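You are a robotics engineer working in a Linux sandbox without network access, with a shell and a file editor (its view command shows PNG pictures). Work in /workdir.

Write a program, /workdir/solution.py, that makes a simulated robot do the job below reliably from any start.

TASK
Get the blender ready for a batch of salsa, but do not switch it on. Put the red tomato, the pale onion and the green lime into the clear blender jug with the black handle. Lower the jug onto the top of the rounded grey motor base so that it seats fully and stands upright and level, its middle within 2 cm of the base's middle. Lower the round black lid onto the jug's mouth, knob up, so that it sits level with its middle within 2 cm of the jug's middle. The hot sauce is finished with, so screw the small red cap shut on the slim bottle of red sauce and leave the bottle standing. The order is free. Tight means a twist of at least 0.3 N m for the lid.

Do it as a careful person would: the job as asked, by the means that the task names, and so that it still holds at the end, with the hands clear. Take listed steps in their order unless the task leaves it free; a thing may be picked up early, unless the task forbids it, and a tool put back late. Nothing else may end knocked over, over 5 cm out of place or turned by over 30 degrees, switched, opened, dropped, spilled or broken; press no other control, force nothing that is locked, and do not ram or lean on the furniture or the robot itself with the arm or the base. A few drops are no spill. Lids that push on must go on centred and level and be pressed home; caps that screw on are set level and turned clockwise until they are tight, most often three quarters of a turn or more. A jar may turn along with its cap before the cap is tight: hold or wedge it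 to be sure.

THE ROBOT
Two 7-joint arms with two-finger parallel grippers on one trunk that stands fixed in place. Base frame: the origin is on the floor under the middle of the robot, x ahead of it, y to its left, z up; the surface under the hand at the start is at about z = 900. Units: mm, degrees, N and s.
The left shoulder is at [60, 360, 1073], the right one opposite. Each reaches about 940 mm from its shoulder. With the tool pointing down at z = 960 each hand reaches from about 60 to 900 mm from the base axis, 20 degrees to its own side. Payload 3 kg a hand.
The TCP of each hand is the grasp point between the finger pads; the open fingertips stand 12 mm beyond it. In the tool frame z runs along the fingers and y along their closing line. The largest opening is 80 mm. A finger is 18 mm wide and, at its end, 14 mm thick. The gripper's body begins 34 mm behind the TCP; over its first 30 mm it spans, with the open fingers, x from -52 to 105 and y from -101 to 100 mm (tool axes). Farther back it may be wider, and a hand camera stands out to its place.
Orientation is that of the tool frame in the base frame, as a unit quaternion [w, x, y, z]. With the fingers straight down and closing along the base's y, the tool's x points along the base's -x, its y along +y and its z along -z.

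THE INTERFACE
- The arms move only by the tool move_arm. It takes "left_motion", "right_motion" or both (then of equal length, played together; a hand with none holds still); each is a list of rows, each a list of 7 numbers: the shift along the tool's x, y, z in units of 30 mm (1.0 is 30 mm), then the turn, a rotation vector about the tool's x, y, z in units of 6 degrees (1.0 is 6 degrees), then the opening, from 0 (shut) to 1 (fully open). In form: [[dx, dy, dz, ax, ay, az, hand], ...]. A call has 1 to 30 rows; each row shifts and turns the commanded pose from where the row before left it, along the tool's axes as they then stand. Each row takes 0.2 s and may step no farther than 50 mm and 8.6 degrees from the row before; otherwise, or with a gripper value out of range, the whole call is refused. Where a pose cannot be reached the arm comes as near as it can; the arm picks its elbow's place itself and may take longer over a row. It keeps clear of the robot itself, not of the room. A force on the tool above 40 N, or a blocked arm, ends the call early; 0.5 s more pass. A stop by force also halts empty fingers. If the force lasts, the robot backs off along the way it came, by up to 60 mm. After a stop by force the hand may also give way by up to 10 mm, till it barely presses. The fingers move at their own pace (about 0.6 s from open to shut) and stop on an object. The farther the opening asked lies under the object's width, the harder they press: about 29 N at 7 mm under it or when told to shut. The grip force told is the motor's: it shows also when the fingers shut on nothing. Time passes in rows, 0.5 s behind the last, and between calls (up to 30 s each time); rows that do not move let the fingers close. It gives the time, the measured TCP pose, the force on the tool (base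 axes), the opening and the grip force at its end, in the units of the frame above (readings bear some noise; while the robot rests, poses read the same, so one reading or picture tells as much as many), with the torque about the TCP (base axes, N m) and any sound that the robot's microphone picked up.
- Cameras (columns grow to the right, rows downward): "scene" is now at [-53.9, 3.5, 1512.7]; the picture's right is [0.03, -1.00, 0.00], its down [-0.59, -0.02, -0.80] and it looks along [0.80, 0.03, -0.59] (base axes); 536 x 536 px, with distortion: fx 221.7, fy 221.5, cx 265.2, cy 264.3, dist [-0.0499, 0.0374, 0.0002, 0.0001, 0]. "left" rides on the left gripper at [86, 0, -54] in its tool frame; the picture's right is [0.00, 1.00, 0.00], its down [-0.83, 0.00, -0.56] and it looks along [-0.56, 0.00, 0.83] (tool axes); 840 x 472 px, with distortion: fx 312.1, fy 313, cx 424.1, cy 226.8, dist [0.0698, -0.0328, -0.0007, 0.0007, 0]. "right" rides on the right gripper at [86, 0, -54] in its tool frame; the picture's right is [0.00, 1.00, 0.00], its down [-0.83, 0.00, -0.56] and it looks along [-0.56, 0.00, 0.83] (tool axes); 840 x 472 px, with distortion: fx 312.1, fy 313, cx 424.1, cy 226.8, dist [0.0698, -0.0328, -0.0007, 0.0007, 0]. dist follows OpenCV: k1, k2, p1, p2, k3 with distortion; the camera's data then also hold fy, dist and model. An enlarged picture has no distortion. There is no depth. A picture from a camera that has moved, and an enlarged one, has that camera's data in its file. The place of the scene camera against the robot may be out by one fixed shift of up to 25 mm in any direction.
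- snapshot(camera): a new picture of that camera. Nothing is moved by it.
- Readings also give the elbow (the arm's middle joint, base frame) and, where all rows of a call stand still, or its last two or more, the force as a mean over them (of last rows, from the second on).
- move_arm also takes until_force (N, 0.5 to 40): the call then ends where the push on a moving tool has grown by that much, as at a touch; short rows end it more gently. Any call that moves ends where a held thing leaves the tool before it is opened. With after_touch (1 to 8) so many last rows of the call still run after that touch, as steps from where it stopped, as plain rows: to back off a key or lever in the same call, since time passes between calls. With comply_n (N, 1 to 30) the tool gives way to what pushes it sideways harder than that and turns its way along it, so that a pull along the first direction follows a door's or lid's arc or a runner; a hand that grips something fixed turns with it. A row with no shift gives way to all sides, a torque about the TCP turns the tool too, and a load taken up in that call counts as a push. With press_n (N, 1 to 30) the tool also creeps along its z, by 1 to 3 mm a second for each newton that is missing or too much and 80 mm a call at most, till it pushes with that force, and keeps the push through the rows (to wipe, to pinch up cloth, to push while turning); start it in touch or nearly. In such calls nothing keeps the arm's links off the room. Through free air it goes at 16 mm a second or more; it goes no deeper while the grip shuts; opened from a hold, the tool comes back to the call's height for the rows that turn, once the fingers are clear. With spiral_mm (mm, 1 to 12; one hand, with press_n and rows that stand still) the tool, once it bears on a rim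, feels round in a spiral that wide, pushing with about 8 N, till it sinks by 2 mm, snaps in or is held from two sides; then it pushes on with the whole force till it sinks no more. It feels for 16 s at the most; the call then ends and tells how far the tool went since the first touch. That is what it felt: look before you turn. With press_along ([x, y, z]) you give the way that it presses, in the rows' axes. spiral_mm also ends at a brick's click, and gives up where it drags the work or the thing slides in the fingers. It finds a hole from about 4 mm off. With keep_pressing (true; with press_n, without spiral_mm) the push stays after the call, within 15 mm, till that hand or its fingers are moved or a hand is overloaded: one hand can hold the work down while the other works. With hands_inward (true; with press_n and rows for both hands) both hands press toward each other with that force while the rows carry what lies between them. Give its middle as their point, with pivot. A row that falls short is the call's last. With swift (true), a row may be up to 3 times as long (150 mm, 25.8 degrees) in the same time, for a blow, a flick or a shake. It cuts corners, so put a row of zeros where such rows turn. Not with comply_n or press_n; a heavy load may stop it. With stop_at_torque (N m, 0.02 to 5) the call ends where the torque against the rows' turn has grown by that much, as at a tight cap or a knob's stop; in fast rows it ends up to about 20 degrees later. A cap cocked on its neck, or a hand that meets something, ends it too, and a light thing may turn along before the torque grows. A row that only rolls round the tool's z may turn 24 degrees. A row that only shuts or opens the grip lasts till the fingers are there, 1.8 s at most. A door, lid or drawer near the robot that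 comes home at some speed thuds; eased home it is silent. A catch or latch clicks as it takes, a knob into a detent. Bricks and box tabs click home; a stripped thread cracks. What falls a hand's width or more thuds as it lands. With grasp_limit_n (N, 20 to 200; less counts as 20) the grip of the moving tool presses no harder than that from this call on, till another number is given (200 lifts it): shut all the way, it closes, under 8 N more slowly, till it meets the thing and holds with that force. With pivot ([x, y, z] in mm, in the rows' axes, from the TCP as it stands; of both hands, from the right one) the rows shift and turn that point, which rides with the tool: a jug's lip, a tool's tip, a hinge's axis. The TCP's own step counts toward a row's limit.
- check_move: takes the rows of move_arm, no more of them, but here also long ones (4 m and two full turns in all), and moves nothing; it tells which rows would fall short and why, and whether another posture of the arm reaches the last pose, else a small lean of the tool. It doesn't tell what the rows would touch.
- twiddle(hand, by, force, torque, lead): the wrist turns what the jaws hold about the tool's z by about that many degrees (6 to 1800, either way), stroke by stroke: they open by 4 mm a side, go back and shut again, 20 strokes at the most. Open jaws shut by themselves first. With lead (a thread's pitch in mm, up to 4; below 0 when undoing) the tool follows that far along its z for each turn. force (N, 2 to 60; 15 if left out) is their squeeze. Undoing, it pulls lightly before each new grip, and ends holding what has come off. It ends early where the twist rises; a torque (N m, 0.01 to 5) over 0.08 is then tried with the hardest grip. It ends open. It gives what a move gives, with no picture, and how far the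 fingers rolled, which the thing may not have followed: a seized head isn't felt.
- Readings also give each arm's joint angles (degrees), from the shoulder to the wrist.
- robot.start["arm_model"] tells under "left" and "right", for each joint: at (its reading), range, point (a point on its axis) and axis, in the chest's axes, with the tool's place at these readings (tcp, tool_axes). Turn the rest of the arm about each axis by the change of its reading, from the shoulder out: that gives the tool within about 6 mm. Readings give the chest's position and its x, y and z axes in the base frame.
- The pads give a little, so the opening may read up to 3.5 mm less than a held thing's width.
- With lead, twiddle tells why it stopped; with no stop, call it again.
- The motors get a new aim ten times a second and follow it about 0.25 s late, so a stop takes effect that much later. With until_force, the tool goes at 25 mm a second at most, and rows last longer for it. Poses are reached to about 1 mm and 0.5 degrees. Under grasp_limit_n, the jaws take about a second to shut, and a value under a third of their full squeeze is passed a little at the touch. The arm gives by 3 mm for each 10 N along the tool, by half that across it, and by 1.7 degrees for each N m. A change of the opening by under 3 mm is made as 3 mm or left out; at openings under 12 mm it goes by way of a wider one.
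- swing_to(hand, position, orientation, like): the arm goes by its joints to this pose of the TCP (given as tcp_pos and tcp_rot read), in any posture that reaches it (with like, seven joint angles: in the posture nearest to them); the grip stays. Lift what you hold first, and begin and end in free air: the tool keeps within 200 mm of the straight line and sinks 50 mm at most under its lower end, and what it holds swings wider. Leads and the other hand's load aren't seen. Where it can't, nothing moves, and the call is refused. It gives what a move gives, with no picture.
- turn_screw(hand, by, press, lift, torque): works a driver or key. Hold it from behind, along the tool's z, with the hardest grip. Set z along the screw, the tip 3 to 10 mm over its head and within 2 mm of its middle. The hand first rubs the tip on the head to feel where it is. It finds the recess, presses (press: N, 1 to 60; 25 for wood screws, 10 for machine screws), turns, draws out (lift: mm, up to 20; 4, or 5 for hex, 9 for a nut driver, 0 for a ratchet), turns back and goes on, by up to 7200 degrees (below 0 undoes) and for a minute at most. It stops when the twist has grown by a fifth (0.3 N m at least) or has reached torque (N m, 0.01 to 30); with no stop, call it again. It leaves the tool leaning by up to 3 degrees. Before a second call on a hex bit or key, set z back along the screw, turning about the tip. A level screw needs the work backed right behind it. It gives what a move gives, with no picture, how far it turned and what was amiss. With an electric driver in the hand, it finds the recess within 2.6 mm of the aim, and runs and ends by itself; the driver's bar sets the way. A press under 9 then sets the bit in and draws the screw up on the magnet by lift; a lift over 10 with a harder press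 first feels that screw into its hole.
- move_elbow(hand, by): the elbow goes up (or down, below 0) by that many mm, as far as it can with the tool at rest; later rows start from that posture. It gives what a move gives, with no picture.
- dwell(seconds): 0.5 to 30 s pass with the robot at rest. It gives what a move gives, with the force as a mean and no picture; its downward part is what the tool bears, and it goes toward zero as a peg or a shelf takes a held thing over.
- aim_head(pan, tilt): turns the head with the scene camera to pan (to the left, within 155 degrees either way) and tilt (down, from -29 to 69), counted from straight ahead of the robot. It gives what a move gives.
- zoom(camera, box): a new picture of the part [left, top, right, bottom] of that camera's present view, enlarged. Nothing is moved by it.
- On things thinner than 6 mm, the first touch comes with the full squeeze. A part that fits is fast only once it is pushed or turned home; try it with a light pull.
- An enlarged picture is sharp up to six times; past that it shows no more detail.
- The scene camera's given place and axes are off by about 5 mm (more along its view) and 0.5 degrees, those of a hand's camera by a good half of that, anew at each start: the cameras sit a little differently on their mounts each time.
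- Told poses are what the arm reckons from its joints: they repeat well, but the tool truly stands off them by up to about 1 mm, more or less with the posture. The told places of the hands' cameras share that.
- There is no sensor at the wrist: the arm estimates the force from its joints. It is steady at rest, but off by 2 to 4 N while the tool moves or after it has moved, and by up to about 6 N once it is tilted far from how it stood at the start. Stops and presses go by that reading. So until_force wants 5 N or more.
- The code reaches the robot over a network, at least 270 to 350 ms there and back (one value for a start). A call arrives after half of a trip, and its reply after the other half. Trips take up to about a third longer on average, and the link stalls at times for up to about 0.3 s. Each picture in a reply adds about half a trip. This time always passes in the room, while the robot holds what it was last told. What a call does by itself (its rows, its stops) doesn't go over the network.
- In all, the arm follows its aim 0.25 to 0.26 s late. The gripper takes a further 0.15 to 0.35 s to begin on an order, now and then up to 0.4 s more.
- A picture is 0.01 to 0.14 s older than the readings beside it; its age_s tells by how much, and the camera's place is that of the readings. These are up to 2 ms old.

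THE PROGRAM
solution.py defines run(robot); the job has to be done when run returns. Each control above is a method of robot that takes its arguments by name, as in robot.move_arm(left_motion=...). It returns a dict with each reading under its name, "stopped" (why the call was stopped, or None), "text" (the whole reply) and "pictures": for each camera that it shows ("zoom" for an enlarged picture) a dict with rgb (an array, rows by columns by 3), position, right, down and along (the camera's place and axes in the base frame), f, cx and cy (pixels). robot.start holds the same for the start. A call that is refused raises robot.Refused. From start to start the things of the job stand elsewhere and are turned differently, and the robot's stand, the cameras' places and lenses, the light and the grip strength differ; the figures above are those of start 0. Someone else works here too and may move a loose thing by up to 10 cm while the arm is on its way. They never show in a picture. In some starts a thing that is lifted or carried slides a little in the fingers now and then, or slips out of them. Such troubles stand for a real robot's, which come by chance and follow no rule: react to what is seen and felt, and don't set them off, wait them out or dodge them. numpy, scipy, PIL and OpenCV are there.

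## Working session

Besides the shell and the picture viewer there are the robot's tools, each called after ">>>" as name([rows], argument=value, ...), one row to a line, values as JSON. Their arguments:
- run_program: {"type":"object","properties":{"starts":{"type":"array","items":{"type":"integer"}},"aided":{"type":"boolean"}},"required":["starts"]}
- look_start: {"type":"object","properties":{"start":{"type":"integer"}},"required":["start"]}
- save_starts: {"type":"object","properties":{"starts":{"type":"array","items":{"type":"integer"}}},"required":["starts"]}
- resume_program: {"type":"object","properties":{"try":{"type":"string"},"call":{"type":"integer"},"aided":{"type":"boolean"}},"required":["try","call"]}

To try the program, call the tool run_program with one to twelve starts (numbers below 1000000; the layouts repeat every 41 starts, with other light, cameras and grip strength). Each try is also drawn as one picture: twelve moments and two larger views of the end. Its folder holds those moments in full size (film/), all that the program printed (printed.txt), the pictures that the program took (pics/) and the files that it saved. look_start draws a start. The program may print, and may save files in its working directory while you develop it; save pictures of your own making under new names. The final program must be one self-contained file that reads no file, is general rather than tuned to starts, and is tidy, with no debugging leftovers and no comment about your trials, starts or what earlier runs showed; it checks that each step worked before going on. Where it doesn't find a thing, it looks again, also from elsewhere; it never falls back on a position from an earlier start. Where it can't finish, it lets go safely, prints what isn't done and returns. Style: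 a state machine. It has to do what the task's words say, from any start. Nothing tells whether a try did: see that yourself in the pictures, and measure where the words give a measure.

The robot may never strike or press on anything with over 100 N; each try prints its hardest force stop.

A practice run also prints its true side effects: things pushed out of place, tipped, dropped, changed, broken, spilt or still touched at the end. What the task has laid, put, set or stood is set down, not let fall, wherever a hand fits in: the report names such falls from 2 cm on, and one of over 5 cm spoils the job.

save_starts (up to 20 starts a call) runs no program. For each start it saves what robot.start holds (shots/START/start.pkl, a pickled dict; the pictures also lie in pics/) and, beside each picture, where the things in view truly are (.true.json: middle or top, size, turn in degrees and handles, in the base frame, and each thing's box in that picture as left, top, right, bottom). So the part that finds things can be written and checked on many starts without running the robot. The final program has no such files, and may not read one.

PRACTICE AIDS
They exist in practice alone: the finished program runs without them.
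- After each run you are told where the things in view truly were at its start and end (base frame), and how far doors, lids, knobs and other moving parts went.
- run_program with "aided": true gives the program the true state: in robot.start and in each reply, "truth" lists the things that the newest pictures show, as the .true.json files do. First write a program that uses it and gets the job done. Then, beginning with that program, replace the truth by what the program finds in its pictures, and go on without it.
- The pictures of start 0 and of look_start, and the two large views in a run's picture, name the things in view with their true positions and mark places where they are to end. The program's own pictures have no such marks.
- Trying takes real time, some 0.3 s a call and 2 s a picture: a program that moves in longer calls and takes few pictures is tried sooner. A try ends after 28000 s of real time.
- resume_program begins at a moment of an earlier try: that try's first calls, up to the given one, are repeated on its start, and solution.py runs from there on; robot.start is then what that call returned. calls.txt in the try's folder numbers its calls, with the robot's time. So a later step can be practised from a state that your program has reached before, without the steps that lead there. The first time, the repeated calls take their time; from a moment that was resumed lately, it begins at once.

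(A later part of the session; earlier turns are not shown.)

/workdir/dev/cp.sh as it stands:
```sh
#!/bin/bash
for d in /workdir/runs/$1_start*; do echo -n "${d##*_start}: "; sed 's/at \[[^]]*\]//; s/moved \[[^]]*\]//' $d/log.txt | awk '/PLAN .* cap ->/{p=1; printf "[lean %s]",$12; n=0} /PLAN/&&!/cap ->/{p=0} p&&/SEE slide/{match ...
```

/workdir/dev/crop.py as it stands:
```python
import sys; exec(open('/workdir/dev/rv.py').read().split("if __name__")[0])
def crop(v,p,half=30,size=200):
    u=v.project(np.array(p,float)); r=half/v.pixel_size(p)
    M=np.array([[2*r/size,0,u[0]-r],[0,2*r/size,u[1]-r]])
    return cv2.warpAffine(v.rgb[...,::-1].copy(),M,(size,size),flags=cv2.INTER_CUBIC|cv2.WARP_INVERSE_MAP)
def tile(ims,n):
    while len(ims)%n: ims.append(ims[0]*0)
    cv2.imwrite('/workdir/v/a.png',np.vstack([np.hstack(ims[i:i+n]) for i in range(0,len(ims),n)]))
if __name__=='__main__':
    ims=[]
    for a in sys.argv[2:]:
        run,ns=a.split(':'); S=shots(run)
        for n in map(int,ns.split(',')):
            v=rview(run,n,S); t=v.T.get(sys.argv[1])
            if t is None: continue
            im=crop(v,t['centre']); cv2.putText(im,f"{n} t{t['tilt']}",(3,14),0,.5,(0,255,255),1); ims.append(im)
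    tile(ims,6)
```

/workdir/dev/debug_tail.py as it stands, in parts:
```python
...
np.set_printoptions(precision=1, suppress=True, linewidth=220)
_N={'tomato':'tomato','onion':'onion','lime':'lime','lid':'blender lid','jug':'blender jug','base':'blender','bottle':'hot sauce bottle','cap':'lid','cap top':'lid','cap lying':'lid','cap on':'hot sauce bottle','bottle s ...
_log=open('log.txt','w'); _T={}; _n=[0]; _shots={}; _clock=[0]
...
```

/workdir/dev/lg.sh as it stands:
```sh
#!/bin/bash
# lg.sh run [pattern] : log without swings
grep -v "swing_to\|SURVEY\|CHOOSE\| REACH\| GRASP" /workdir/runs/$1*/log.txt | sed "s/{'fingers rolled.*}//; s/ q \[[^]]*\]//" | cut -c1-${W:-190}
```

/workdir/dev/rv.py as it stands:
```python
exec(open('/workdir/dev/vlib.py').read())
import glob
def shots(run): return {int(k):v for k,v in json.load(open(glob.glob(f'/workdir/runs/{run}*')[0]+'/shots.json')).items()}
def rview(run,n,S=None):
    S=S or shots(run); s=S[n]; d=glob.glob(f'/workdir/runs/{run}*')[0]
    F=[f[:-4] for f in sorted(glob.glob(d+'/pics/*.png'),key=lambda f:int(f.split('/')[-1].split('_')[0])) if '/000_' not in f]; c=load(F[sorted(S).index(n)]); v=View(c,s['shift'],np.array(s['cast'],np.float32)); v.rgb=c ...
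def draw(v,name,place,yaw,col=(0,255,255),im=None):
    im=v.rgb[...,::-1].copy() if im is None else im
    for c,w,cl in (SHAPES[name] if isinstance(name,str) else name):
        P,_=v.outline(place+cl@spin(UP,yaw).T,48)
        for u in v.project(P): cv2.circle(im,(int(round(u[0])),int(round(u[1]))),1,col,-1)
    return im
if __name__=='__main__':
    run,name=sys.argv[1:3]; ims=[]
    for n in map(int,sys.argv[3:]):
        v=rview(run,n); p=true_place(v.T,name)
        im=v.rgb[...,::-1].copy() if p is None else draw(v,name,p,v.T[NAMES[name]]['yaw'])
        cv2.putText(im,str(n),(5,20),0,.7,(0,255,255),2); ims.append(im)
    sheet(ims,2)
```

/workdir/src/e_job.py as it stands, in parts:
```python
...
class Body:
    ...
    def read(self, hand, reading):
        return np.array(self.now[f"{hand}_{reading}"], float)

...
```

```bash
cd /workdir; dev/cp.sh 047; W=175 dev/lg.sh 047_start35 | awk '/PLAN .* cap ->/{n++} n==1' | grep -v "cap lying\|SEE lie" | head -75
```

```text
29: [lean -25.0] held [ 4.2 -0.8 -0.1] neck 0.55 [0.7 0.3 0. ] pokes 10 [lean 0.0] held [-0.1  1.6  1.4] neck 0.11 [  8.2  -7.  -35. ] pokes 0 [lean 0.0][lean 0.0] held [ 1.4 -0.5  0.6] neck 0.06 [ 10.4  -1.3 -35. ] pokes 0 [lean 0.0] held [ 2.3 -0.3 -0.1] neck 0.23 [ -8.1   9.9 -35. ] pokes 0 [lean 0.0] held [-1.6  0.1  0.6] neck 0.05 [ -6.7   0.7 -35. ] pokes 0 [lean 0.0] held [-1.3  1.  -0.1] neck 0.11 [  8.4  -7.8 -36. ] pokes 0 [lean 0.0] held [-1.3  0.5  0.1] neck 0.07 [-10.9   3.  -37. ] pokes 0 [lean 0.0] held [1.6 0.4 0. ] neck 0.06 [  9.3  -2.8 -36. ] pokes 0 [lean 0.0] held [-1.   0.1  0.7] neck 0.11 [  8.3   6.8 -33. ] pokes 0 
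30: [lean -25.0] held [-0.8 -0.3  1.2] neck 0.58 [0.5 0.9 0. ] pokes 2 
31: [lean -12.0] held [-0.4 -2.1 -0.1] neck 0.54 [-1.4 -1.2  0. ] pokes 1 
32: [lean -12.0] held [-1.4 -1.7  0.3] neck 0.59 [-1.5 -0.6  0. ] pokes 1 
33: [lean -25.0] held [ 1.6 -1.6 -0.5] neck 0.58 [0. 0. 0.] pokes 3 
34: [lean 40.0] held [-0.3  0.3  0.3] neck 0.28 [-0.3 -6.3  0. ] pokes 37 [lean 40.0] held [-0.6  0.3  0.1] neck 0.25 [ 3.9 -8.   0. ] pokes 0 [lean 40.0] held [-1.   1.3  0.9] neck 0.28 [-0.8 -7.9  0. ] pokes 37 [lean 40.0] held [-0.6 -0.3  0.3] neck 0.25 [ 0.5 -8.3  0. ] pokes 37 [lean 40.0] held [-0.7 -0.2  0.5] neck 0.23 [ 10.2 -18.4   0. ] pokes 0 [lean 40.0] held [-0.3 -0.3 -1.2] neck 0.40 [-8.9  8.   0. ] pokes 37 [lean -25.0] held [-0.2 -2.1  0.9] neck 0.58 [ 0.1 -0.2  0. ] pokes 3 
35: [lean 40.0] held [-0.1  0.6 -0.2] neck 0.27 [-0.2 -6.3  0. ] pokes 37 [lean 40.0] held [ 0.2 -0.2 -0.4] neck 0.30 [ 0.8 -8.6  0. ] pokes 37 [lean 40.0] held [-0.  -0.2 -0.3] neck 0.26 [-1.2 -8.1  0. ] pokes 37 [lean 40.0] held [0.5 0.1 0.4] neck 0.27 [-1.4 -7.6  0. ] pokes 37 [lean 40.0] held [ 0.2 -0.   0.8] neck 0.25 [-1.4 -7.5  0. ] pokes 37 [lean 40.0] held [-0.2  0.1 -0.4] neck 0.27 [-1.  -7.8  0. ] pokes 37 [lean 40.0] held [ 0.2  0.2 -0.2] neck 0.25 [-1.5 -7.5  0. ] pokes 37 [lean 40.0] held [-0.1  0.4  0.8] neck 0.27 [-2.4 -8.3  0. ] pokes 37 [lean 40.0] held [ 0.6  1.  -0.1] neck 0.24 [-1.9 -8.3  0. ] pokes 0 [lean 40.0] held [-0.3  0.8  4. ] neck 0.29 [-0.3 -7.8  0. ] pokes 37 
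36: [lean 0.0] held [ 0.4 -0.1  0.2] neck 0.52 [ 1.1 -0.1  0. ] pokes 2 
37: [lean -25.0] held [-1.4 -1.1  0.1] neck 0.63 [ 0.2 -0.7  0. ] pokes 7 
38: [lean -12.0] held [ 0.4 -1.1  0.3] neck 0.58 [-0.1 -0.2  0. ] pokes 4 
39: [lean -12.0] held [-0.4  0.5 -0.7] neck 0.57 [-0.7  0.3  0. ] pokes 1 
40: [lean -12.0] held [-1.4  0.3 -0.1] neck 0.41 [-1.2  0.8  0. ] pokes 1 
  9   30.0 PLAN cap cap -> bottle right cost 67 lean 40.0 place [ 752.  -250.3  918.5] end [ 672.5 -242.5 1101.5] cpu 11
 12   46.7     move_arm right [ 761.7 -307.   987.5] op 52.1 gf 0.1 F [-1.  -0.5 -2.4]    
 13   46.7   SEE cap top 0.82 at [ 750.7 -250.   900. ] moved [-1.3  0.3  0. ] err [0.7 0.  0. ] tilt 0
 14   50.8     move_arm right [ 754.1 -269.7  941.8] op 52.1 gf 0.1 F [ 0.1 -1.4 -2.3]    
 15   50.8   SEE cap top 0.83 at [ 750.7 -249.7  900. ] moved [0.  0.3 0. ] err [0.7 0.3 0. ] tilt 0
 16   53.8     move_arm right [ 750.8 -249.1  918.2] op 52.1 gf 0.1 F [-1.2 -0.7 -3. ]    
 17   53.8   SEE cap top 0.84 at [ 750.4 -249.7  900. ] moved [-0.3  0.   0. ] err [0.4 0.3 0. ] tilt 0
 18   57.3     move_arm right [ 750.8 -249.4  918.3] op 27.0 gf 21.0 F [-1.2 -0.6 -3. ]    
 18   57.3 CARRY
 19   58.7     move_arm right [ 750.8 -249.9  940.5] op 27.0 gf 20.3 F [-2.3  0.8 -3.5]    
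 20   58.7   SEE slide cap 0.79 drop -1.0 belief err [-0.2  0.   0. ] tilt 0
 21   62.1     move_arm right [ 751.1 -250.6 1125.5] op 27.0 gf 20.5 F [-2.5  1.8 -1.8]    
 22   62.1   SEE slide cap 0.84 drop 1.0 belief err [0.1 0.5 0. ] tilt 0
 23   64.3     move_arm right [ 672.8 -242.3 1124.3] op 27.0 gf 20.6 F [ 0.3  0.3 -3.2]    
 24   64.3   SEE slide cap 0.80 drop -1.5 belief err [-0.1  0.6 -0.2] tilt 0
 24   64.3 SEAT
 25   64.3   SEE neck 0.27 at [ 671.8 -247.3  900. ] moved [-0.7 -4.8  0. ] err [-0.2 -6.3  0. ] tilt 0
 26   66.9     move_arm right [ 671.7 -247.7 1107. ] op 27.0 gf 21.1 F [-2.3  1.5 -3.2]    
 27   69.2     move_arm right [ 671.6 -247.6 1101.2] op 27.0 gf 21.2 F [-1.6 -0.3 -1.3]  stopped in row 8 (right hand): the force on the tool changed by as much as was asked; 
 28   70.3     move_arm right [ 671.7 -247.3 1106.5] op 27.0 gf 20.6 F [-1.   1.2 -3.5]    
 29   71.3     move_arm right [ 672.  -248.3 1106.2] op 27.0 gf 20.7 F [-1.   1.7 -3.4]    
 30   73.6     move_arm right [ 671.  -248.3 1101.4] op 27.0 gf 20.7 F [-1.   1.1 -3. ]  stopped in row 7 (right hand): the force on the tool changed by as much as was asked; 
 31   74.6     move_arm right [ 671.1 -248.9 1106. ] op 27.0 gf 21.0 F [-2.4  0.3 -4.9]    
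 32   75.7     move_arm right [ 672.7 -248.6 1106.3] op 27.0 gf 20.7 F [-1.7  0.1 -3.1]    
 33   77.9     move_arm right [ 672.6 -249.  1101.3] op 27.0 gf 20.3 F [-1.   1.6 -0.4]  stopped in row 7 (right hand): the force on the tool changed by as much as was asked; 
 34   78.9     move_arm right [ 672.5 -247.8 1105.7] op 27.0 gf 20.8 F [-0.7  0.6 -1.8]    
 35   80.0     move_arm right [ 673.5 -247.7 1107.2] op 27.0 gf 20.4 F [-1.4  1.7 -0.8]    
 36   82.3     move_arm right [ 673.4 -247.6 1101.5] op 27.0 gf 20.8 F [-0.7  1.3 -1. ]  stopped in row 7 (right hand): the force on the tool changed by as much as was asked; 
 37   83.4     move_arm right [ 673.5 -247.5 1106.3] op 27.0 gf 21.0 F [-1.5  0.1 -1.9]    
 38   84.4     move_arm right [ 672.2 -244.9 1106.2] op 27.0 gf 21.2 F [-1.3 -0.4 -1.3]    
 39   86.7     move_arm right [ 672.6 -246.  1101.1] op 27.0 gf 20.8 F [-0.6 -0.1 -1.7]  stopped in row 7 (right hand): the force on the tool changed by as much as was asked; 
 40   87.7     move_arm right [ 672.5 -245.6 1106.6] op 27.0 gf 20.7 F [-1.7 -0.4 -0.9]    
 41   88.8     move_arm right [ 670.7 -246.5 1106.3] op 27.0 gf 20.1 F [-0.8 -1.  -0.3]    
 42   91.2     move_arm right [ 671.1 -246.2 1101.3] op 27.0 gf 20.6 F [-1.2 -0.7 -0.4]  stopped in row 8 (right hand): the force on the tool changed by as much as was asked; 
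 43   92.3     move_arm right [ 671.  -245.9 1106.6] op 27.0 gf 20.6 F [-0.7 -0.5 -2.5]    
 44   93.4     move_arm right [ 669.8 -247.  1106.6] op 27.0 gf 20.7 F [-1.2 -0.5 -1.9]    
 45   95.5     move_arm right [ 670.3 -247.1 1101.2] op 27.0 gf 20.9 F [-3.   0.5  0.5]  stopped in row 7 (right hand): the force on the tool changed by as much as was asked; 
 46   96.6     move_arm right [ 670.  -247.2 1106.3] op 27.0 gf 20.2 F [-1.6  1.2 -3.3]    
 47   97.6     move_arm right [ 669.2 -248.4 1106.4] op 27.0 gf 21.1 F [-1.1  0.7 -4.9]    
 48  100.0     move_arm right [ 669.4 -248.3 1101.1] op 27.0 gf 20.8 F [-1.3  0.3 -2.3]  stopped in row 7 (right hand): the force on the tool changed by as much as was asked; 
 49  101.0     move_arm right [ 669.3 -249.3 1106. ] op 27.0 gf 20.8 F [-1.1  0.1 -2.7]    
 50  102.0     move_arm right [ 672.2 -249.1 1107. ] op 27.0 gf 20.9 F [-3.  -0.3 -2. ]    
 51  104.3     move_arm right [ 672.  -250.  1101.3] op 27.0 gf 20.6 F [-0.7  1.8  0.4]  stopped in row 7 (right hand): the force on the tool changed by as much as was asked; 
 52  105.3     move_arm right [ 671.9 -249.8 1106.5] op 27.0 gf 20.7 F [ 0.1  1.1 -2.6]    
 53  106.4     move_arm right [ 674.6 -248.3 1106.4] op 27.0 gf 20.4 F [-2.2  1.3 -3.2]    
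 54  108.7     move_arm right [ 674.3 -248.6 1101.2] op 27.0 gf 20.8 F [-2.3  0.6 -2.2]  stopped in row 7 (right hand): the force on the tool changed by as much as was asked; 
 55  109.7     move_arm right [ 674.4 -248.2 1106.5] op 27.0 gf 21.0 F [-2.5  0.5 -2.7]    
 56  110.8     move_arm right [ 673.9 -246.5 1105.8] op 27.0 gf 20.6 F [-2.9  0.4 -2.6]    
 57  113.0     move_arm right [ 673.5 -246.1 1101.4] op 27.0 gf 21.1 F [-1.5 -0.7 -2.3]  stopped in row 7 (right hand): the force on the tool changed by as much as was asked; 
 58  114.0     move_arm right [ 673.6 -246.1 1106. ] op 27.0 gf 21.3 F [-1.6 -0.5 -2.5]    
 59  115.1     move_arm right [ 672.3 -245.1 1106.8] op 27.0 gf 20.8 F [-1.2 -0.3 -3.2]    
 60  117.5     move_arm right [ 672.8 -244.9 1101.2] op 27.0 gf 20.7 F [ 0.2 -1.3 -2. ]  stopped in row 8 (right hand): the force on the tool changed by as much as was asked; 
 61  118.5     move_arm right [ 671.  -244.7 1106.6] op 27.0 gf 20.8 F [ 1.3  1.  -2.9]    
 62  119.6     move_arm right [ 669.7 -245.5 1106.1] op 27.0 gf 20.7 F [-1.4  0.2 -1.3]    
 63  122.0     move_arm right [ 669.9 -245.8 1101.2] op 27.0 gf 21.2 F [ 0.1 -0.4 -1.5]  stopped in row 8 (right hand): the force on the tool changed by as much as was asked; 
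 64  123.0     move_arm right [ 669.4 -246.1 1106.1] op 27.0 gf 20.7 F [-1.4  0.6 -4.2]    
 65  124.1     move_arm right [ 670.7 -249.4 1107.2] op 27.0 gf 20.8 F [-0.3 -0.2 -2.7]    
 66  126.4     move_arm right [ 670.6 -250.3 1101.4] op 27.0 gf 20.4 F [-0.1  1.2 -1.9]  stopped in row 7 (right hand): the force on the tool changed by as much as was asked; 
 67  127.5     move_arm right [ 669.7 -249.7 1106.2] op 27.0 gf 20.3 F [-0.8  1.  -2.4]    
 68  128.6     move_arm right [ 673.9 -250.  1106.1] op 27.0 gf 20.4 F [-1.4 -0.5 -4.1]    
 69  130.9     move_arm right [ 673.7 -250.1 1101.3] op 27.0 gf 20.2 F [-2.1  0.9 -2.1]  stopped in row 7 (right hand): the force on the tool changed by as much as was asked; 
 70  131.9     move_arm right [ 673.  -249.8 1106.6] op 27.0 gf 20.4 F [-1.6  1.9 -2.1]    
 71  133.0     move_arm right [ 674.7 -247.  1106.1] op 27.0 gf 20.4 F [-2.  -0.2 -4.1]    
 72  135.2     move_arm right [ 674.7 -246.8 1101.2] op 27.0 gf 20.5 F [-2.7  0.  -2.5]  stopped in row 7 (right hand): the force on the tool changed by as much as was asked; 
 73  136.2     move_arm right [ 674.9 -247.8 1106.3] op 27.0 gf 20.1 F [-1.2  0.7 -2.6]    
 74  137.4     move_arm right [ 672.7 -244.5 1107.6] op 27.0 gf 20.2 F [-1.7 -0.2 -1. ]    
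 75  139.8     move_arm right [ 673.4 -244.6 1101.5] op 27.0 gf 20.9 F [-0.2 -1.4 -1.1]  stopped in row 8 (right hand): the force on the tool changed by as much as was asked; 
 76  140.9     move_arm right [ 673.3 -244.4 1106. ] op 27.0 gf 20.5 F [-1.9  0.4 -2.8]    
 77  141.9     move_arm right [ 670.7 -244.6 1106.7] op 27.0 gf 20.7 F [-1.7 -1.2 -3.9]    
 78  144.1     move_arm right [ 670.3 -244.8 1101.1] op 27.0 gf 20.6 F [-2.2 -0.4 -1.2]  stopped in row 7 (right hand): the force on the tool changed by as much as was asked; 
 79  145.2     move_arm right [ 670.1 -244.6 1106.1] op 27.0 gf 20.3 F [-2.7 -0.2 -2.3]    
 80  146.2     move_arm right [ 668.9 -246.9 1107.3] op 27.0 gf 20.9 F [-2.9  1.6 -2.9]    
 81  148.5     move_arm right [ 669.6 -247.8 1101.2] op 27.0 gf 20.7 F [-1.4  0.2 -0.2]  stopped in row 7 (right hand): the force on the tool changed by as much as was asked; 
 82  149.6     move_arm right [ 668.4 -247.3 1106.7] op 27.0 gf 21.0 F [-2.1  0.3 -4.4]    
 83  150.6     move_arm right [ 668.4 -248.6 1106.6] op 27.0 gf 20.9 F [-1.9  0.5 -4.5]    
```

```bash
cd /workdir; W=175 dev/lg.sh 047_start29 | awk '/PLAN .* cap ->/{n++} n==1||n==2' | grep -v "cap lying\|SEE lie" | sed 's/stopped in row.*/STOP/' | awk 'NR<24||NR>42' | head -60; cat > /tmp/c.py <<'E'
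import sys; sys.argv=['x']
exec(open('/workdir/dev/crop.py').read().split("if __name__=='__main__':\n    ims")[0])
import re
ims=[]
for run in ['047_start35','047_start34','047_start29','047_start30','047_start36','047_start33']:
    S=shots(run); ns=[int(m) for m in re.findall(r'\n\s*(\d+)\s+\S+\s+SEE neck',open(f'/workdir/runs/{run}/log.txt').read())]
    for n in ns[:2]:
        v=rview(run,n,S); t=v.T['hot sauce bottle']; p=np.array(t['centre'],float); p[2]=1070
        im=crop(v,p,55,300); cv2.putText(im,f"{run[-2:]} {n}",(3,14),0,.5,(0,255,255),1); ims.append(im)
tile(ims,5)
E
python3 /tmp/c.py
```

```text
  7   28.2 PLAN cap cap -> bottle right cost 30 lean -25.0 place [ 700.5 -247.7  918.2] end [ 614.7 -275.3 1101.2] cpu 9
 10   44.4     move_arm right [ 736.2 -260.5  999.5] op 51.9 gf 0.0 F [ 1.2  2.9 -1.9]    
 11   44.4   SEE cap top 0.74 at [ 702.8 -250.5  900. ] moved [ 2.3 -2.9  0. ] err [ 2.8 -0.5  0. ] tilt 0
 12   48.3     move_arm right [ 713.8 -254.8  945.8] op 51.9 gf 0.0 F [ 1.3  1.1 -0.9]    
 13   48.3   SEE cap top 0.61 at [ 703.9 -250.8  900. ] moved [ 1.  -0.3  0. ] err [ 3.9 -0.8  0. ] tilt 0
 14   51.0     move_arm right [ 703.6 -250.4  918.2] op 51.9 gf 0.0 F [1.4 3.6 0.1]    
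 15   51.0   SEE cap top 0.48 at [ 705.9 -251.4  900. ] moved [ 2.6 -0.8  0. ] err [ 5.9 -1.4  0. ] tilt 0
 16   54.1     move_arm right [ 703.7 -250.6  918.1] op 26.9 gf 19.4 F [1.4 3.6 0.1]    
 16   54.1 CARRY
 17   55.5     move_arm right [ 703.3 -250.5  939.9] op 26.9 gf 19.3 F [-0.1  2.2 -2.2]    
 18   55.5   SEE slide cap 0.60 drop 1.5 belief err [ 3.3 -1.5 -0.3] tilt 0
 19   58.9     move_arm right [ 700.  -248.6 1125.5] op 26.9 gf 18.9 F [ 0.8  2.7 -1.3]    
 20   58.9   SEE slide cap 0.68 drop 1.5 belief err [ 4.  -1.7  0.3] tilt 0
 21   61.3     move_arm right [ 615.3 -274.9 1124.1] op 26.9 gf 19.5 F [ 1.9  3.1 -2. ]    
 22   61.3   SEE slide cap 0.66 drop 0.5 belief err [ 4.2 -0.8 -0.1] tilt 1
 22   61.3 SEAT
 23   61.3   SEE neck 0.55 at [ 617.7 -274.7  900. ] moved [3.  0.7 0. ] err [0.7 0.3 0. ] tilt 0
 24   63.9     move_arm right [ 617.5 -274.6 1106.4] op 26.9 gf 18.7 F [ 0.6  1.6 -1.8]    
 25   66.2     move_arm right [ 617.9 -274.7 1101. ] op 26.9 gf 19.2 F [ 1.1  2.2 -0.6]  STOP
 26   67.3     move_arm right [ 617.8 -274.5 1105.9] op 26.9 gf 19.1 F [ 1.1  2.3 -1.6]    
 27   68.3     move_arm right [ 617.1 -275.9 1106.6] op 26.9 gf 19.4 F [-0.4  2.7 -0.5]    
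 28   70.6     move_arm right [ 616.8 -276.  1100.8] op 26.9 gf 19.3 F [0.3 2.1 1.2]  STOP
 29   71.7     move_arm right [ 617.  -275.9 1105.9] op 26.9 gf 19.2 F [ 0.3  3.  -2.1]    
 49  101.2     move_arm right [ 618.  -277.3 1100.7] op 26.9 gf 19.1 F [-0.7  2.1 -0.2]  STOP
 50  102.3     move_arm right [ 617.3 -277.1 1105.6] op 26.9 gf 19.2 F [ 0.6  2.7 -1.6]    
 51  103.3     move_arm right [ 620.  -276.5 1106.7] op 26.9 gf 19.4 F [ 0.   1.6 -2. ]    
 52  107.2     move_arm right [ 620.2 -276.4 1089.4] op 26.9 gf 18.7 F [ 1.6  0.4 -1. ]  STOP
 52  107.2 RELEASE
 53  108.9     move_arm right [ 620.2 -276.3 1089.3] op 51.9 gf 0.0 F [ 2.2  1.1 -1.2]    
 54  111.1     move_arm right [ 643.8 -283.8 1143.9] op 51.9 gf 0.0 F [ 0.5  1.  -1.7]    
 55  111.1   SEE cap top 0.44 at [ 638.4 -284.5 1072. ] moved [18.5 -8.5  0. ] err [22.4 -8.5  1. ] tilt 0
 55  111.1 TROUBLE release the cap is not where it was expected
 55  111.1 RECOVER
 58  118.7     move_arm right [ 310.4 -330.2 1399.9] op 80.0 gf 0.0 F [ 1.4  1.7 -1.7]    
 60  118.7   SEARCH cap 2 0.17 [ 814.3 -227.3  900. ] true [ 616. -276. 1071.]
 60  118.7   FOUND tomato[ 0 -1  0] lime[ 0 -1  0] onion[-2 -2  0] lid[-2 -1  0] jug[2 0 0] base[0 0 0] bottle[2 1 0] cap[4 0 1] lost {'cap'}
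 60  118.7   CONF tomato 0.71 tomato 0.75 lime 0.76 lime 0.77 onion 0.53 onion 0.56 lid 0.80 lid 0.62 jug 0.64 jug 0.56 base 0.90 base 0.93 bottle 0.00 bottle 0.58 cap 0.00 ca
 62  123.9   SEARCH cap 1 0.06 [ 574.3 -259.5  900. ] true [ 616. -276. 1071.]
 62  123.9   FOUND tomato[ 0 -1  0] lime[ 0 -1  0] onion[-2 -2  0] lid[-2 -1  0] jug[2 0 0] base[0 0 0] bottle[2 1 0] cap[4 0 1] lost {'cap'}
 62  123.9   CONF cap 0.32
 65  130.5   SEARCH cap 1 0.05 [ 502.7 -185.8  900. ] true [ 616. -276. 1071.]
 65  130.5   FOUND tomato[ 0 -1  0] lime[ 0 -1  0] onion[-2 -2  0] lid[-2 -1  0] jug[2 0 0] base[0 0 0] bottle[2 1 0] cap[4 0 1] lost {'cap'}
 65  130.5   CONF cap 0.24
 69  137.9   SEARCH cap 1 0.10 [ 488.5 -179.8  900. ] true [ 616. -276. 1071.]
 69  137.9   FOUND tomato[ 0 -1  0] lime[ 0 -1  0] onion[-2 -2  0] lid[-2 -1  0] jug[2 0 0] base[0 0 0] bottle[2 1 0] cap[4 0 1] lost {'cap'}
 69  137.9   CONF cap 0.34
 73  145.7   FOUND tomato[ 0 -1  0] lime[ 0 -1  0] onion[-2 -2  0] lid[-2 -1  0] jug[2 0 0] base[0 0 0] bottle[2 1 0] cap[ 6 -3  1] lost set()
 73  145.7   CONF cap 0.47
 74  149.3 PLAN cap cap -> bottle right cost 31 lean 0.0 place [ 621.8 -278.9 1087.5] end [ 617.7 -274.7 1098.5] cpu 3
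 76  157.0     move_arm right [ 621.8 -278.9 1177.6] op 51.9 gf 0.0 F [-1.2  2.6  0.5]    
 77  157.0   SEE cap top 0.84 at [ 616.3 -273.7 1072. ] moved [-5.4  5.2  0. ] err [0.3 2.3 1. ] tilt 0
 78  161.0     move_arm right [ 615.7 -274.  1117.1] op 51.9 gf 0.0 F [ 0.4  1.3 -0.9]    
 79  161.0   SEE cap top 0.83 at [ 615.8 -274.  1072. ] moved [-0.5 -0.3  0. ] err [-0.2  2.   1. ] tilt 0
 80  163.6     move_arm right [ 615.8 -273.8 1088.4] op 51.9 gf 0.1 F [ 1.2  1.7 -1. ]    
 81  163.6   SEE cap top 0.81 at [ 614.8 -273.2 1072. ] moved [-1.   0.8  0. ] err [-1.2  2.8  1. ] tilt 0
 82  166.2     move_arm right [ 615.7 -273.9 1088.4] op 26.9 gf 19.1 F [ 0.9  1.7 -1. ]    
 82  166.2 CARRY
 83  167.6     move_arm right [ 615.3 -274.5 1109.6] op 26.9 gf 18.9 F [ 1.6  1.4 -4. ]    
 84  167.6   SEE slide cap 0.78 drop 0.5 belief err [-0.7  1.5  1.1] tilt 0
 85  170.1     move_arm right [ 623.  -278.8 1212.4] op 26.9 gf 19.4 F [ 1.7  1.  -4.5]    
```

View /workdir/v/a.png

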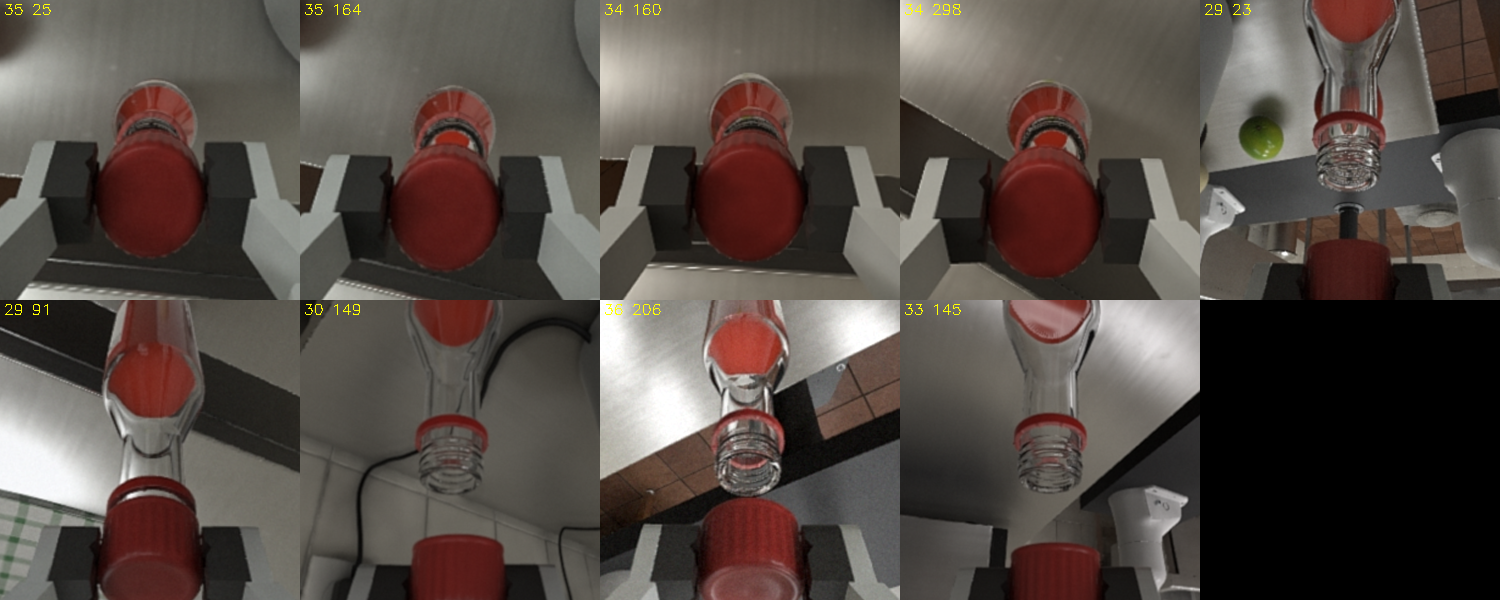

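```bash
cd /workdir; python3 dev/crop.py lid 047_start29:11,13,15,18,22,55 047_start33:131,133,135 047_start37:7; for r in 038 039; do dev/cp.sh $r; done | cut -c1-150; W=175 dev/lg.sh 047_start36 | grep -B22 -A12 "TROUBLE" | sed 's/stopped in row.*/STOP/'
```

```text
10: [lean -12.0] held [-0.6 -0.9  1.4] neck 0.48 [-0.3 -1.1  0. ] pokes 1 
11: [lean 0.0] held [-0.2  0.4 -0.3] neck 0.57 [ 0.5 -0.2  0. ] pokes 1 
12: [lean -12.0] held [ 1.1 -0.6 -0.3] neck 0.41 [0.4 0.9 0. ] pokes 3 
13: [lean 0.0] held [-0.3  0.1 -0.4] neck 0.61 [ 0.3 -0.4  0. ] pokes 19 [lean -12.0] held [-0.4 -0.3 -1.5] neck 0.60 [1.  0.2 0. ] pokes 1 
14: [lean -25.0] held [ 1.3 -0.1 -1.3] neck 0.46 [ 1.2 -0.5  0. ] pokes 1 
15: [lean 12.0] held [ 0.6  0.3 -0. ] neck 0.33 [-0.2  1.2  0. ] pokes 1 
16: [lean -25.0] held [-0.2  2.2 -0.1] neck 0.61 [-0.2  2.7  0. ] pokes 1 
7: [lean -25.0] held [ 0.4 -0.3 -0.7] neck 0.62 [-1.   0.9  0. ] pokes 1 
17: [lean -25.0] held [1.1 1.1 0.8] neck 0.63 [1.3 1.3 0. ] pokes 1 
18: [lean -25.0] held [ 0.3 -0.3 -0.8] neck 0.55 [ 0.3 -0.5  0. ] pokes 1 
19: [lean -25.0] held [-0.7  1.8 -0.9] neck 0.59 [-0.6  0.7  0. ] pokes 4 
20: [lean -25.0][lean 12.0][lean -12.0] held [0.4 1.4 0.2] neck 0.56 [0.5 1.5 0. ] pokes 37 [lean -25.0] held [-0.2  0.5  1. ] neck 0.56 [0.  1.4 0. ]
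21: [lean 0.0] held [-0.   0.3  1.1] neck 0.55 [-0.1 -0.6  0. ] pokes 1 
22: [lean -12.0] held [-0.2 -1.6  1. ] neck 0.60 [ 1.  -0.8  0. ] pokes 37 [lean -12.0] held [-0.1 -1.3 -1.6] neck 0.59 [ 0.9 -0.8  0. ] pokes 1 
23: [lean -25.0] held [ 0.2 -1.1 -0.1] neck 0.64 [0.4 0.4 0. ] pokes 1 
24: [lean 0.0] held [ 0.6 -0.3 -0.4] neck 0.51 [-0.9  0.1  0. ] pokes 1 
25: [lean -25.0] held [-0.1 -2.5 -0.5] neck 0.58 [ 0.8 -1.1  0. ] pokes 2 
26: [lean -12.0] held [ 0.9 -0.5 -0.1] neck 0.53 [ 0.8 -0.7  0. ] pokes 1 
27: [lean -25.0] held [-0.4 -0.7  0.2] neck 0.62 [-0.4 -0.3  0. ] pokes 1 
28: [lean -12.0] held [ 1.  -1.   0.8] neck 0.54 [ 0.2 -1.5  0. ] pokes 1 
 12   49.5   SEE jug rim E 0.75 at [888.8  76.7 900. ] moved [0.  0.3 0. ] err [-0.2  1.7  0. ] tilt 0
 13   52.0     move_arm left [ 855.7  133.2 1087.9] op 5.8 gf 32.0 F [-0.9  1.7  1.6]    
 13   52.0 CARRY
 14   54.2     move_arm left [ 855.1  133.9 1109.7] op 6.5 gf 31.9 F [ 0.7  0.5 -8.9]    
 15   54.2   SEE jug hanging 0.67 at [874.7 122.1 919.6] lean 13.8 middle err [-0.2  4.1  7.5] tilt 13
 16   56.8     move_arm left [ 860.3  131.8 1103. ] op 6.8 gf 31.5 F [ 0.1  2.6 -8.4]    
 17   56.8   FOUND tomato[-2 -2  0] lime[-3 -2  0] onion[-3 -1  0] lid[-2 -2  0] jug[  0   3 -10] base[-2 -1  0] bottle[-4 -1  0] cap[-3 -1  0] lost set()
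 17   56.8   CONF base 0.92
 18   60.2     move_arm left [ 755.6  161.6 1254.5] op 6.8 gf 31.9 F [-0.5  1.3 -8.8]    
 19   60.2   SEE jug hanging 0.62 at [ 781.3  106.5 1065.4] lean 2.2 middle err [ 0.6  1.2 -0.7] tilt 2
 20   62.8     move_arm left [ 750.7  163.1 1260.9] op 6.8 gf 32.2 F [ 1.   1.5 -7.6]    
 21   66.5     move_arm left [ 637.5   62.8 1261.2] op 6.8 gf 32.1 F [-0.5  1.1 -7.3]    
 22   66.5   SEE jug hanging 0.59 at [ 612.7    1.3 1073.5] lean 0.6 middle err [ 1.   1.3 -1.3] tilt 1
 23   69.5     move_arm left [ 733.6   11.6 1262.3] op 6.8 gf 32.1 F [-0.8  1.6 -8.1]    
 24   69.5   SEE jug hanging 0.38 at [ 715.   -39.1 1059.2] lean 3.5 middle err [  6.    6.9 -17.8] tilt 1
 25   71.8     move_arm left [ 731.2   11.8 1273.2] op 6.8 gf 31.6 F [ 0.3  2.2 -9. ]    
 26   71.8   SEARCH base 1 0.53 [775.8 -64.2 900. ] true [710. -50. 900.]
 26   71.8   FOUND tomato[-2 -2  0] lime[-3 -2  0] onion[-3 -1  0] lid[-2 -2  0] jug[ 186  134 -184] base[-2 -1  0] bottle[-4 -1  0] cap[-3 -1  0] lost set()
 26   71.8   CONF base 0.50
 26   71.8 LOWER
 27   71.8   SEE jug hanging 0.31 at [ 752.6  -21.1 1071.7] lean 15.4 middle err [ 27.1  22.9 -30.9] tilt 4
 28   76.5     move_arm left [ 730.7   11.9 1238.2] op 6.8 gf 32.2 F [ 0.2  0.3 -5.4]    
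 28   76.5 TROUBLE lower nothing bears the jug
 28   76.5 RECOVER
 29   77.7     move_arm left [ 730.1   11.2 1272.3] op 6.8 gf 31.9 F [ -0.1   2.3 -10.4]    
 30   79.7     move_arm left [ 632.6   63.  1273. ] op 6.8 gf 32.7 F [ 2.   0.9 -7.6]    
 31   82.8     move_arm left [ 750.   162.1 1273.9] op 6.1 gf 32.0 F [ 0.2 -0.5 -8.2]    
 32   85.6     move_arm left [ 856.5  133.2 1123.9] op 6.5 gf 32.0 F [-0.1  0.7 -7. ]    
 33   88.2     move_arm left [ 855.   134.  1093.2] op 6.5 gf 32.5 F [ 1.3  2.  -8.4]    
 34   89.8     move_arm left [ 855.7  134.1 1094.3] op 40.3 gf 0.1 F [ 0.1  1.6 -0.8]    
 35   92.0     move_arm left [ 823.2  134.9 1144.6] op 40.3 gf 0.0 F [ 1.   1.9 -1.9]    
 38   98.2     move_arm left [ 310.2  329.6 1400.3] op 79.9 gf 0.2 F [ 0.9  0.6 -0.7]    
 40   98.2   FOUND tomato[-2 -2  0] lime[-3 -2  0] onion[-3 -1  0] lid[-2 -2  0] jug[ 0 -2  0] base[-2 -1  0] bottle[-4 -1  0] cap@[ 747 -251  900] lost set()
 40   98.2   CONF tomato 0.71 tomato 0.72 lime 0.76 lime 0.75 onion 0.50 onion 0.50 lid 0.65 lid 0.44 jug 0.76 jug 0.52 base 0.91 base 0.92 bottle 0.06 bottle 0.45 cap 0.78 ca
 40   98.2 PLAN jug jug -> base left cost 42 lean 38.0 place [ 895.5  136.9 1090.5] end [ 658.3   -6.3 1240.5] cpu 4Traceback (most recent call last):
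  File "/workdir/dev/crop.py", line 14, in <module>
    v=rview(run,n,S); t=v.T.get(sys.argv[1])
  File "<string>", line 5, in rview
KeyError: 131
```

View /workdir/v/a.png

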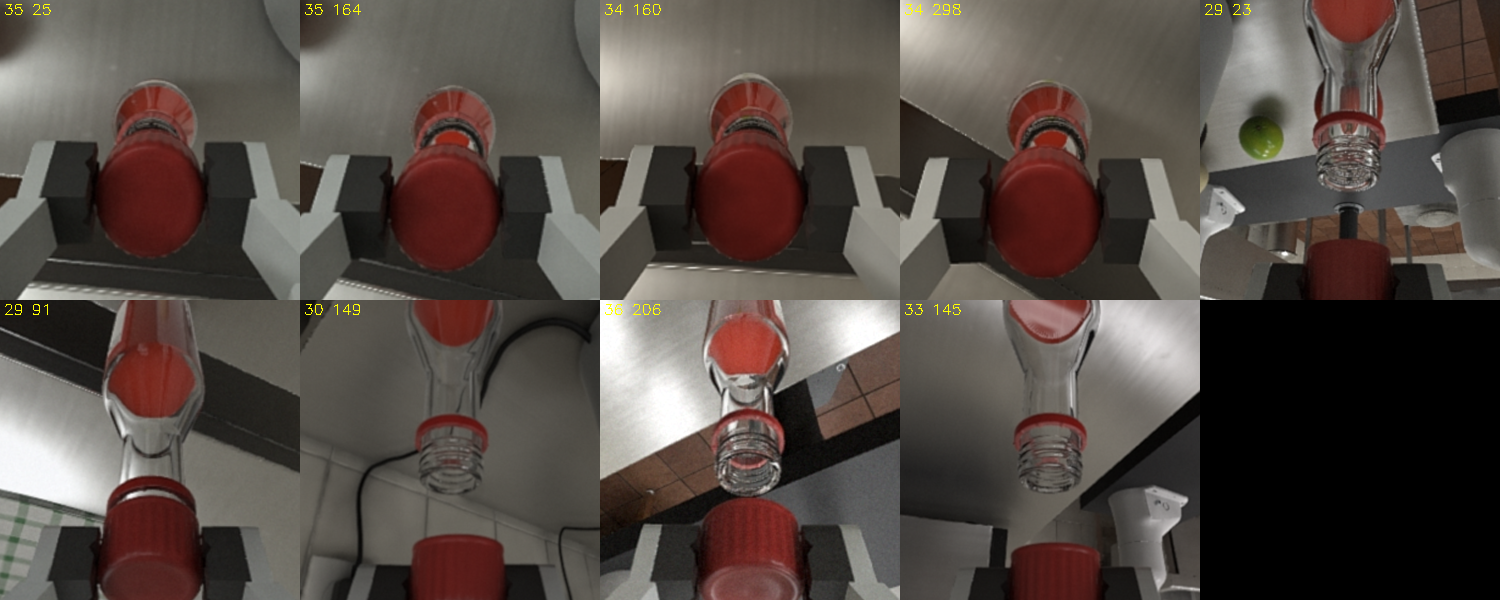

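```bash
cd /workdir; W=185 dev/lg.sh 047_start38 | awk '/PLAN .* jug ->/{n++} n==1||n==2' | sed 's/stopped in row.*/STOP/' | head -70
```

```text
123  262.9 PLAN cap jug -> base left cost 20 lean -10.0 place [ 694.7  207.  1081.3] end [ 642.3  -26.7 1231.3] cpu 6
126  276.8     move_arm left [ 686.9  193.3 1169.9] op 39.8 gf 0.0 F [-0.3 -1.2 -0.6]    
127  276.8   SEE jug rim E 0.61 at [752.2 171.  900. ] moved [-0.1 -2.7  0. ] err [-0.8 -2.   0. ] tilt 0
128  280.7     move_arm left [ 691.8  199.7 1110.5] op 39.8 gf 0.0 F [ 0.6 -0.6  0.5]    
129  280.7   SEE jug rim E 0.62 at [751.2 171.  900. ] moved [-1.  0.  0.] err [-1.8 -2.   0. ] tilt 0
130  283.6     move_arm left [ 693.5  204.  1081.3] op 39.8 gf 0.0 F [ 1.4 -0.6  1.2]    
131  283.6   SEE jug rim E 0.60 at [751.5 171.3 900. ] moved [0.3 0.3 0. ] err [-1.5 -1.7  0. ] tilt 0
132  285.9     move_arm left [ 694.4  204.2 1083. ] op 3.3 gf 24.4 F [0.2 0.  2.8]    
132  285.9 CARRY
133  287.5     move_arm left [ 693.   204.7 1101.2] op 3.1 gf 25.1 F [ 0.   0.1 -8. ]    
134  287.5   SEE jug hanging 0.65 at [726.9 173.5 925. ] lean 7.0 middle err [-2.3 -0.5 10.9] tilt 5
135  289.8     move_arm left [ 696.6  202.4 1093.2] op 3.5 gf 25.0 F [ 0.1 -0.5 -5.9]    
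136  289.8   FOUND tomato[-2 -1  0] lime[-4  0  0] onion[-3 -1  0] lid[-3  0  0] jug[-2 -3 -2] base[-3  1  0] bottle[-1  2  0] lost set()
136  289.8   CONF base 0.93
137  293.2     move_arm left [ 590.   231.7 1244.7] op 4.4 gf 25.0 F [ 0.6 -0.7 -7.3]    
138  293.2   SEE jug hanging 0.64 at [ 641.9  211.7 1061. ] lean 5.5 middle err [-1.4 -2.8  0.7] tilt 5
139  295.3     move_arm left [ 590.3  237.1 1253.9] op 4.4 gf 25.3 F [  1.   -2.2 -10.2]    
140  299.2     move_arm left [ 647.   -26.8 1255. ] op 5.1 gf 24.9 F [ 2.6  1.1 -6.5]    
141  299.2   SEE jug hanging 0.63 at [ 653.7  -86.1 1071.1] lean 1.9 middle err [-0.2  0.8  0.7] tilt 2
142  301.4     move_arm left [ 641.3  -28.7 1256. ] op 5.3 gf 24.8 F [ 2.   0.1 -5.9]    
143  301.4   SEARCH base 1 0.82 [ 611.4 -194.2  900. ] true [656. -93. 900.]
143  301.4   FOUND tomato[-2 -1  0] lime[-4  0  0] onion[-3 -1  0] lid[-3  0  0] jug[  99  265 -172] base[ -45 -101    0] bottle[-1  2  0] lost set()
143  301.4   CONF base 0.37
143  301.4 TROUBLE carry the motor base has moved
143  301.4 RECOVER
144  303.1     move_arm left [ 642.5  -28.5 1256.5] op 5.3 gf 24.9 F [-0.3 -0.4 -7.2]    
145  306.9     move_arm left [ 590.2  231.5 1256.2] op 5.5 gf 24.7 F [ 2.1  0.4 -8.1]    
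146  309.8     move_arm left [ 695.9  203.6 1105.3] op 5.5 gf 24.6 F [ 0.6 -2.4 -6. ]    
147  312.8     move_arm left [ 694.6  203.1 1081.3] op 4.6 gf 24.6 F [ 0.  -0.6 -4.5]  STOP
148  314.4     move_arm left [ 695.8  202.3 1081.6] op 39.6 gf 0.0 F [1.9 0.3 0.7]    
149  316.7     move_arm left [ 680.1  197.9 1139.9] op 39.6 gf 0.2 F [ 0.7 -0.7  0.7]    
152  323.8     move_arm left [ 310.   330.1 1399.6] op 79.6 gf 0.1 F [ 2.2 -0.2  0.9]    
154  323.8   FOUND tomato[-2 -1  0] lime[-4  0  0] onion[-3 -1  0] lid[-3  0  0] jug[-2  3  0] base[ -45 -101    0] bottle[-1  2  0] lost set()
154  323.8   CONF tomato 0.69 tomato 0.75 lime 0.71 lime 0.77 onion 0.55 onion 0.55 lid 0.86 lid 0.58 jug 0.79 jug 0.65 base 0.53 base 0.82 bottle 0.43 bottle 0.64
154  323.8 PLAN cap jug -> base left cost 31 lean -20.0 place [ 697.3  206.6 1084.6] end [ 598.8 -128.9 1234.6] cpu 6
157  338.4     move_arm left [ 682.2  179.7 1169. ] op 39.6 gf 0.0 F [ 1.  -0.8  0.4]    
158  338.4   SEE jug rim E 0.58 at [755.4 168.7 900. ] moved [ 0.6 -4.7  0. ] err [-1.4 -1.3  0. ] tilt 0
159  342.4     move_arm left [ 693.   193.5 1112.7] op 39.6 gf 0.0 F [-0.5 -1.5  3.4]    
160  342.4   SEE jug rim E 0.60 at [755.7 168.6 900. ] moved [ 0.3 -0.1  0. ] err [-1.1 -1.4  0. ] tilt 0
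161  345.1     move_arm left [ 698.1  201.2 1084.4] op 39.6 gf 0.0 F [-0.6 -0.9  1. ]    
162  345.1   SEE jug rim E 0.59 at [754.8 168.2 900. ] moved [-0.9 -0.4  0. ] err [-2.  -1.8  0. ] tilt 0
163  347.6     move_arm left [ 698.1  201.  1085.2] op 3.3 gf 25.4 F [ 1.3 -0.2  1.1]    
163  347.6 CARRY
164  349.1     move_arm left [ 698.1  202.1 1105.5] op 3.1 gf 25.1 F [-0.2 -0.6 -8.2]    
165  349.1   SEE jug hanging 0.70 at [737.3 176.4 916.2] lean 5.4 middle err [-2.2 -1.8  0.4] tilt 6
166  351.3     move_arm left [ 700.4  201.6 1106.4] op 3.3 gf 25.0 F [ 0.3 -1.7 -7.3]    
167  351.3   FOUND tomato[-2 -1  0] lime[-4  0  0] onion[-3 -1  0] lid[-3  0  0] jug[ -2  -2 -19] base[ -45 -101    0] bottle[-1  2  0] lost set()
167  351.3   CONF base 0.82
168  354.5     move_arm left [ 698.7  206.1 1257.4] op 4.0 gf 25.0 F [-0.4 -0.8 -6.8]    
169  354.5   SEE jug hanging 0.63 at [ 748.6  179.  1069.7] lean 3.5 middle err [ 0.5 -1.3 -0.7] tilt 3
170  357.3     move_arm left [ 695.5  205.6 1257.6] op 4.2 gf 25.2 F [ 1.4  0.  -7.3]    
171  362.6     move_arm left [ 597.1 -126.8 1260.2] op 4.6 gf 25.1 F [ 1.7 -0.9 -6.7]    
172  362.6   SEE jug hanging 0.66 at [ 610.  -187.2 1074.6] lean 1.6 middle err [-1.9 -0.3 -0.2] tilt 1
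173  364.5     move_arm left [ 596.9 -129.2 1257.8] op 4.6 gf 24.9 F [ 1.5 -1.  -8.1]    
174  364.5   SEARCH base 1 0.70 [ 563.3 -201.2  900. ] true [656. -93. 900.]
174  364.5   FOUND tomato[-2 -1  0] lime[-4  0  0] onion[-3 -1  0] lid[-3  0  0] jug[ 143  361 -173] base[ -45 -101    0] bottle[-1  2  0] lost set()
174  364.5   CONF base 0.49
174  364.5 LOWER
175  364.5   SEE jug hanging 0.66 at [ 611.6 -194.1 1074.1] lean 0.2 middle err [-0.6 -1.   0.6] tilt 0
176  369.2     move_arm left [ 597.2 -127.8 1222.1] op 4.6 gf 24.9 F [ 1.1 -0.6 -5.5]    
176  369.2 TROUBLE lower nothing bears the jug
176  369.2 RECOVER
177  370.4     move_arm left [ 596.7 -128.9 1256.7] op 4.8 gf 25.5 F [ 2.  -1.9 -7. ]    
178  374.9     move_arm left [ 695.5  204.3 1258.3] op 5.1 gf 24.8 F [ 1.3 -0.9 -5.5]    
179  377.4     move_arm left [ 697.7  200.3 1104.9] op 5.3 gf 24.6 F [ 1.2 -1.3 -5. ]    
180  380.3     move_arm left [ 697.3  200.5 1084.7] op 4.6 gf 25.0 F [-0.6 -1.5 -4.2]  STOP
181  382.0     move_arm left [ 697.7  200.2 1084.5] op 39.6 gf 0.0 F [-0.2 -0.5  0.2]    
182  384.2     move_arm left [ 678.3  187.  1140. ] op 39.6 gf 0.2 F [-0.3 -2.  -0.3]    
185  390.7     move_arm left [ 310.   330.  1400.6] op 79.6 gf 0.0 F [ 1.2 -1.   0.6]    
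187  390.7   FOUND tomato[-2 -1  0] lime[-4  0  0] onion[-3 -1  0] lid[-3  0  0] jug[-2  3  0] base[ -45 -101    0] bottle[-1  2  0] lost set()
```

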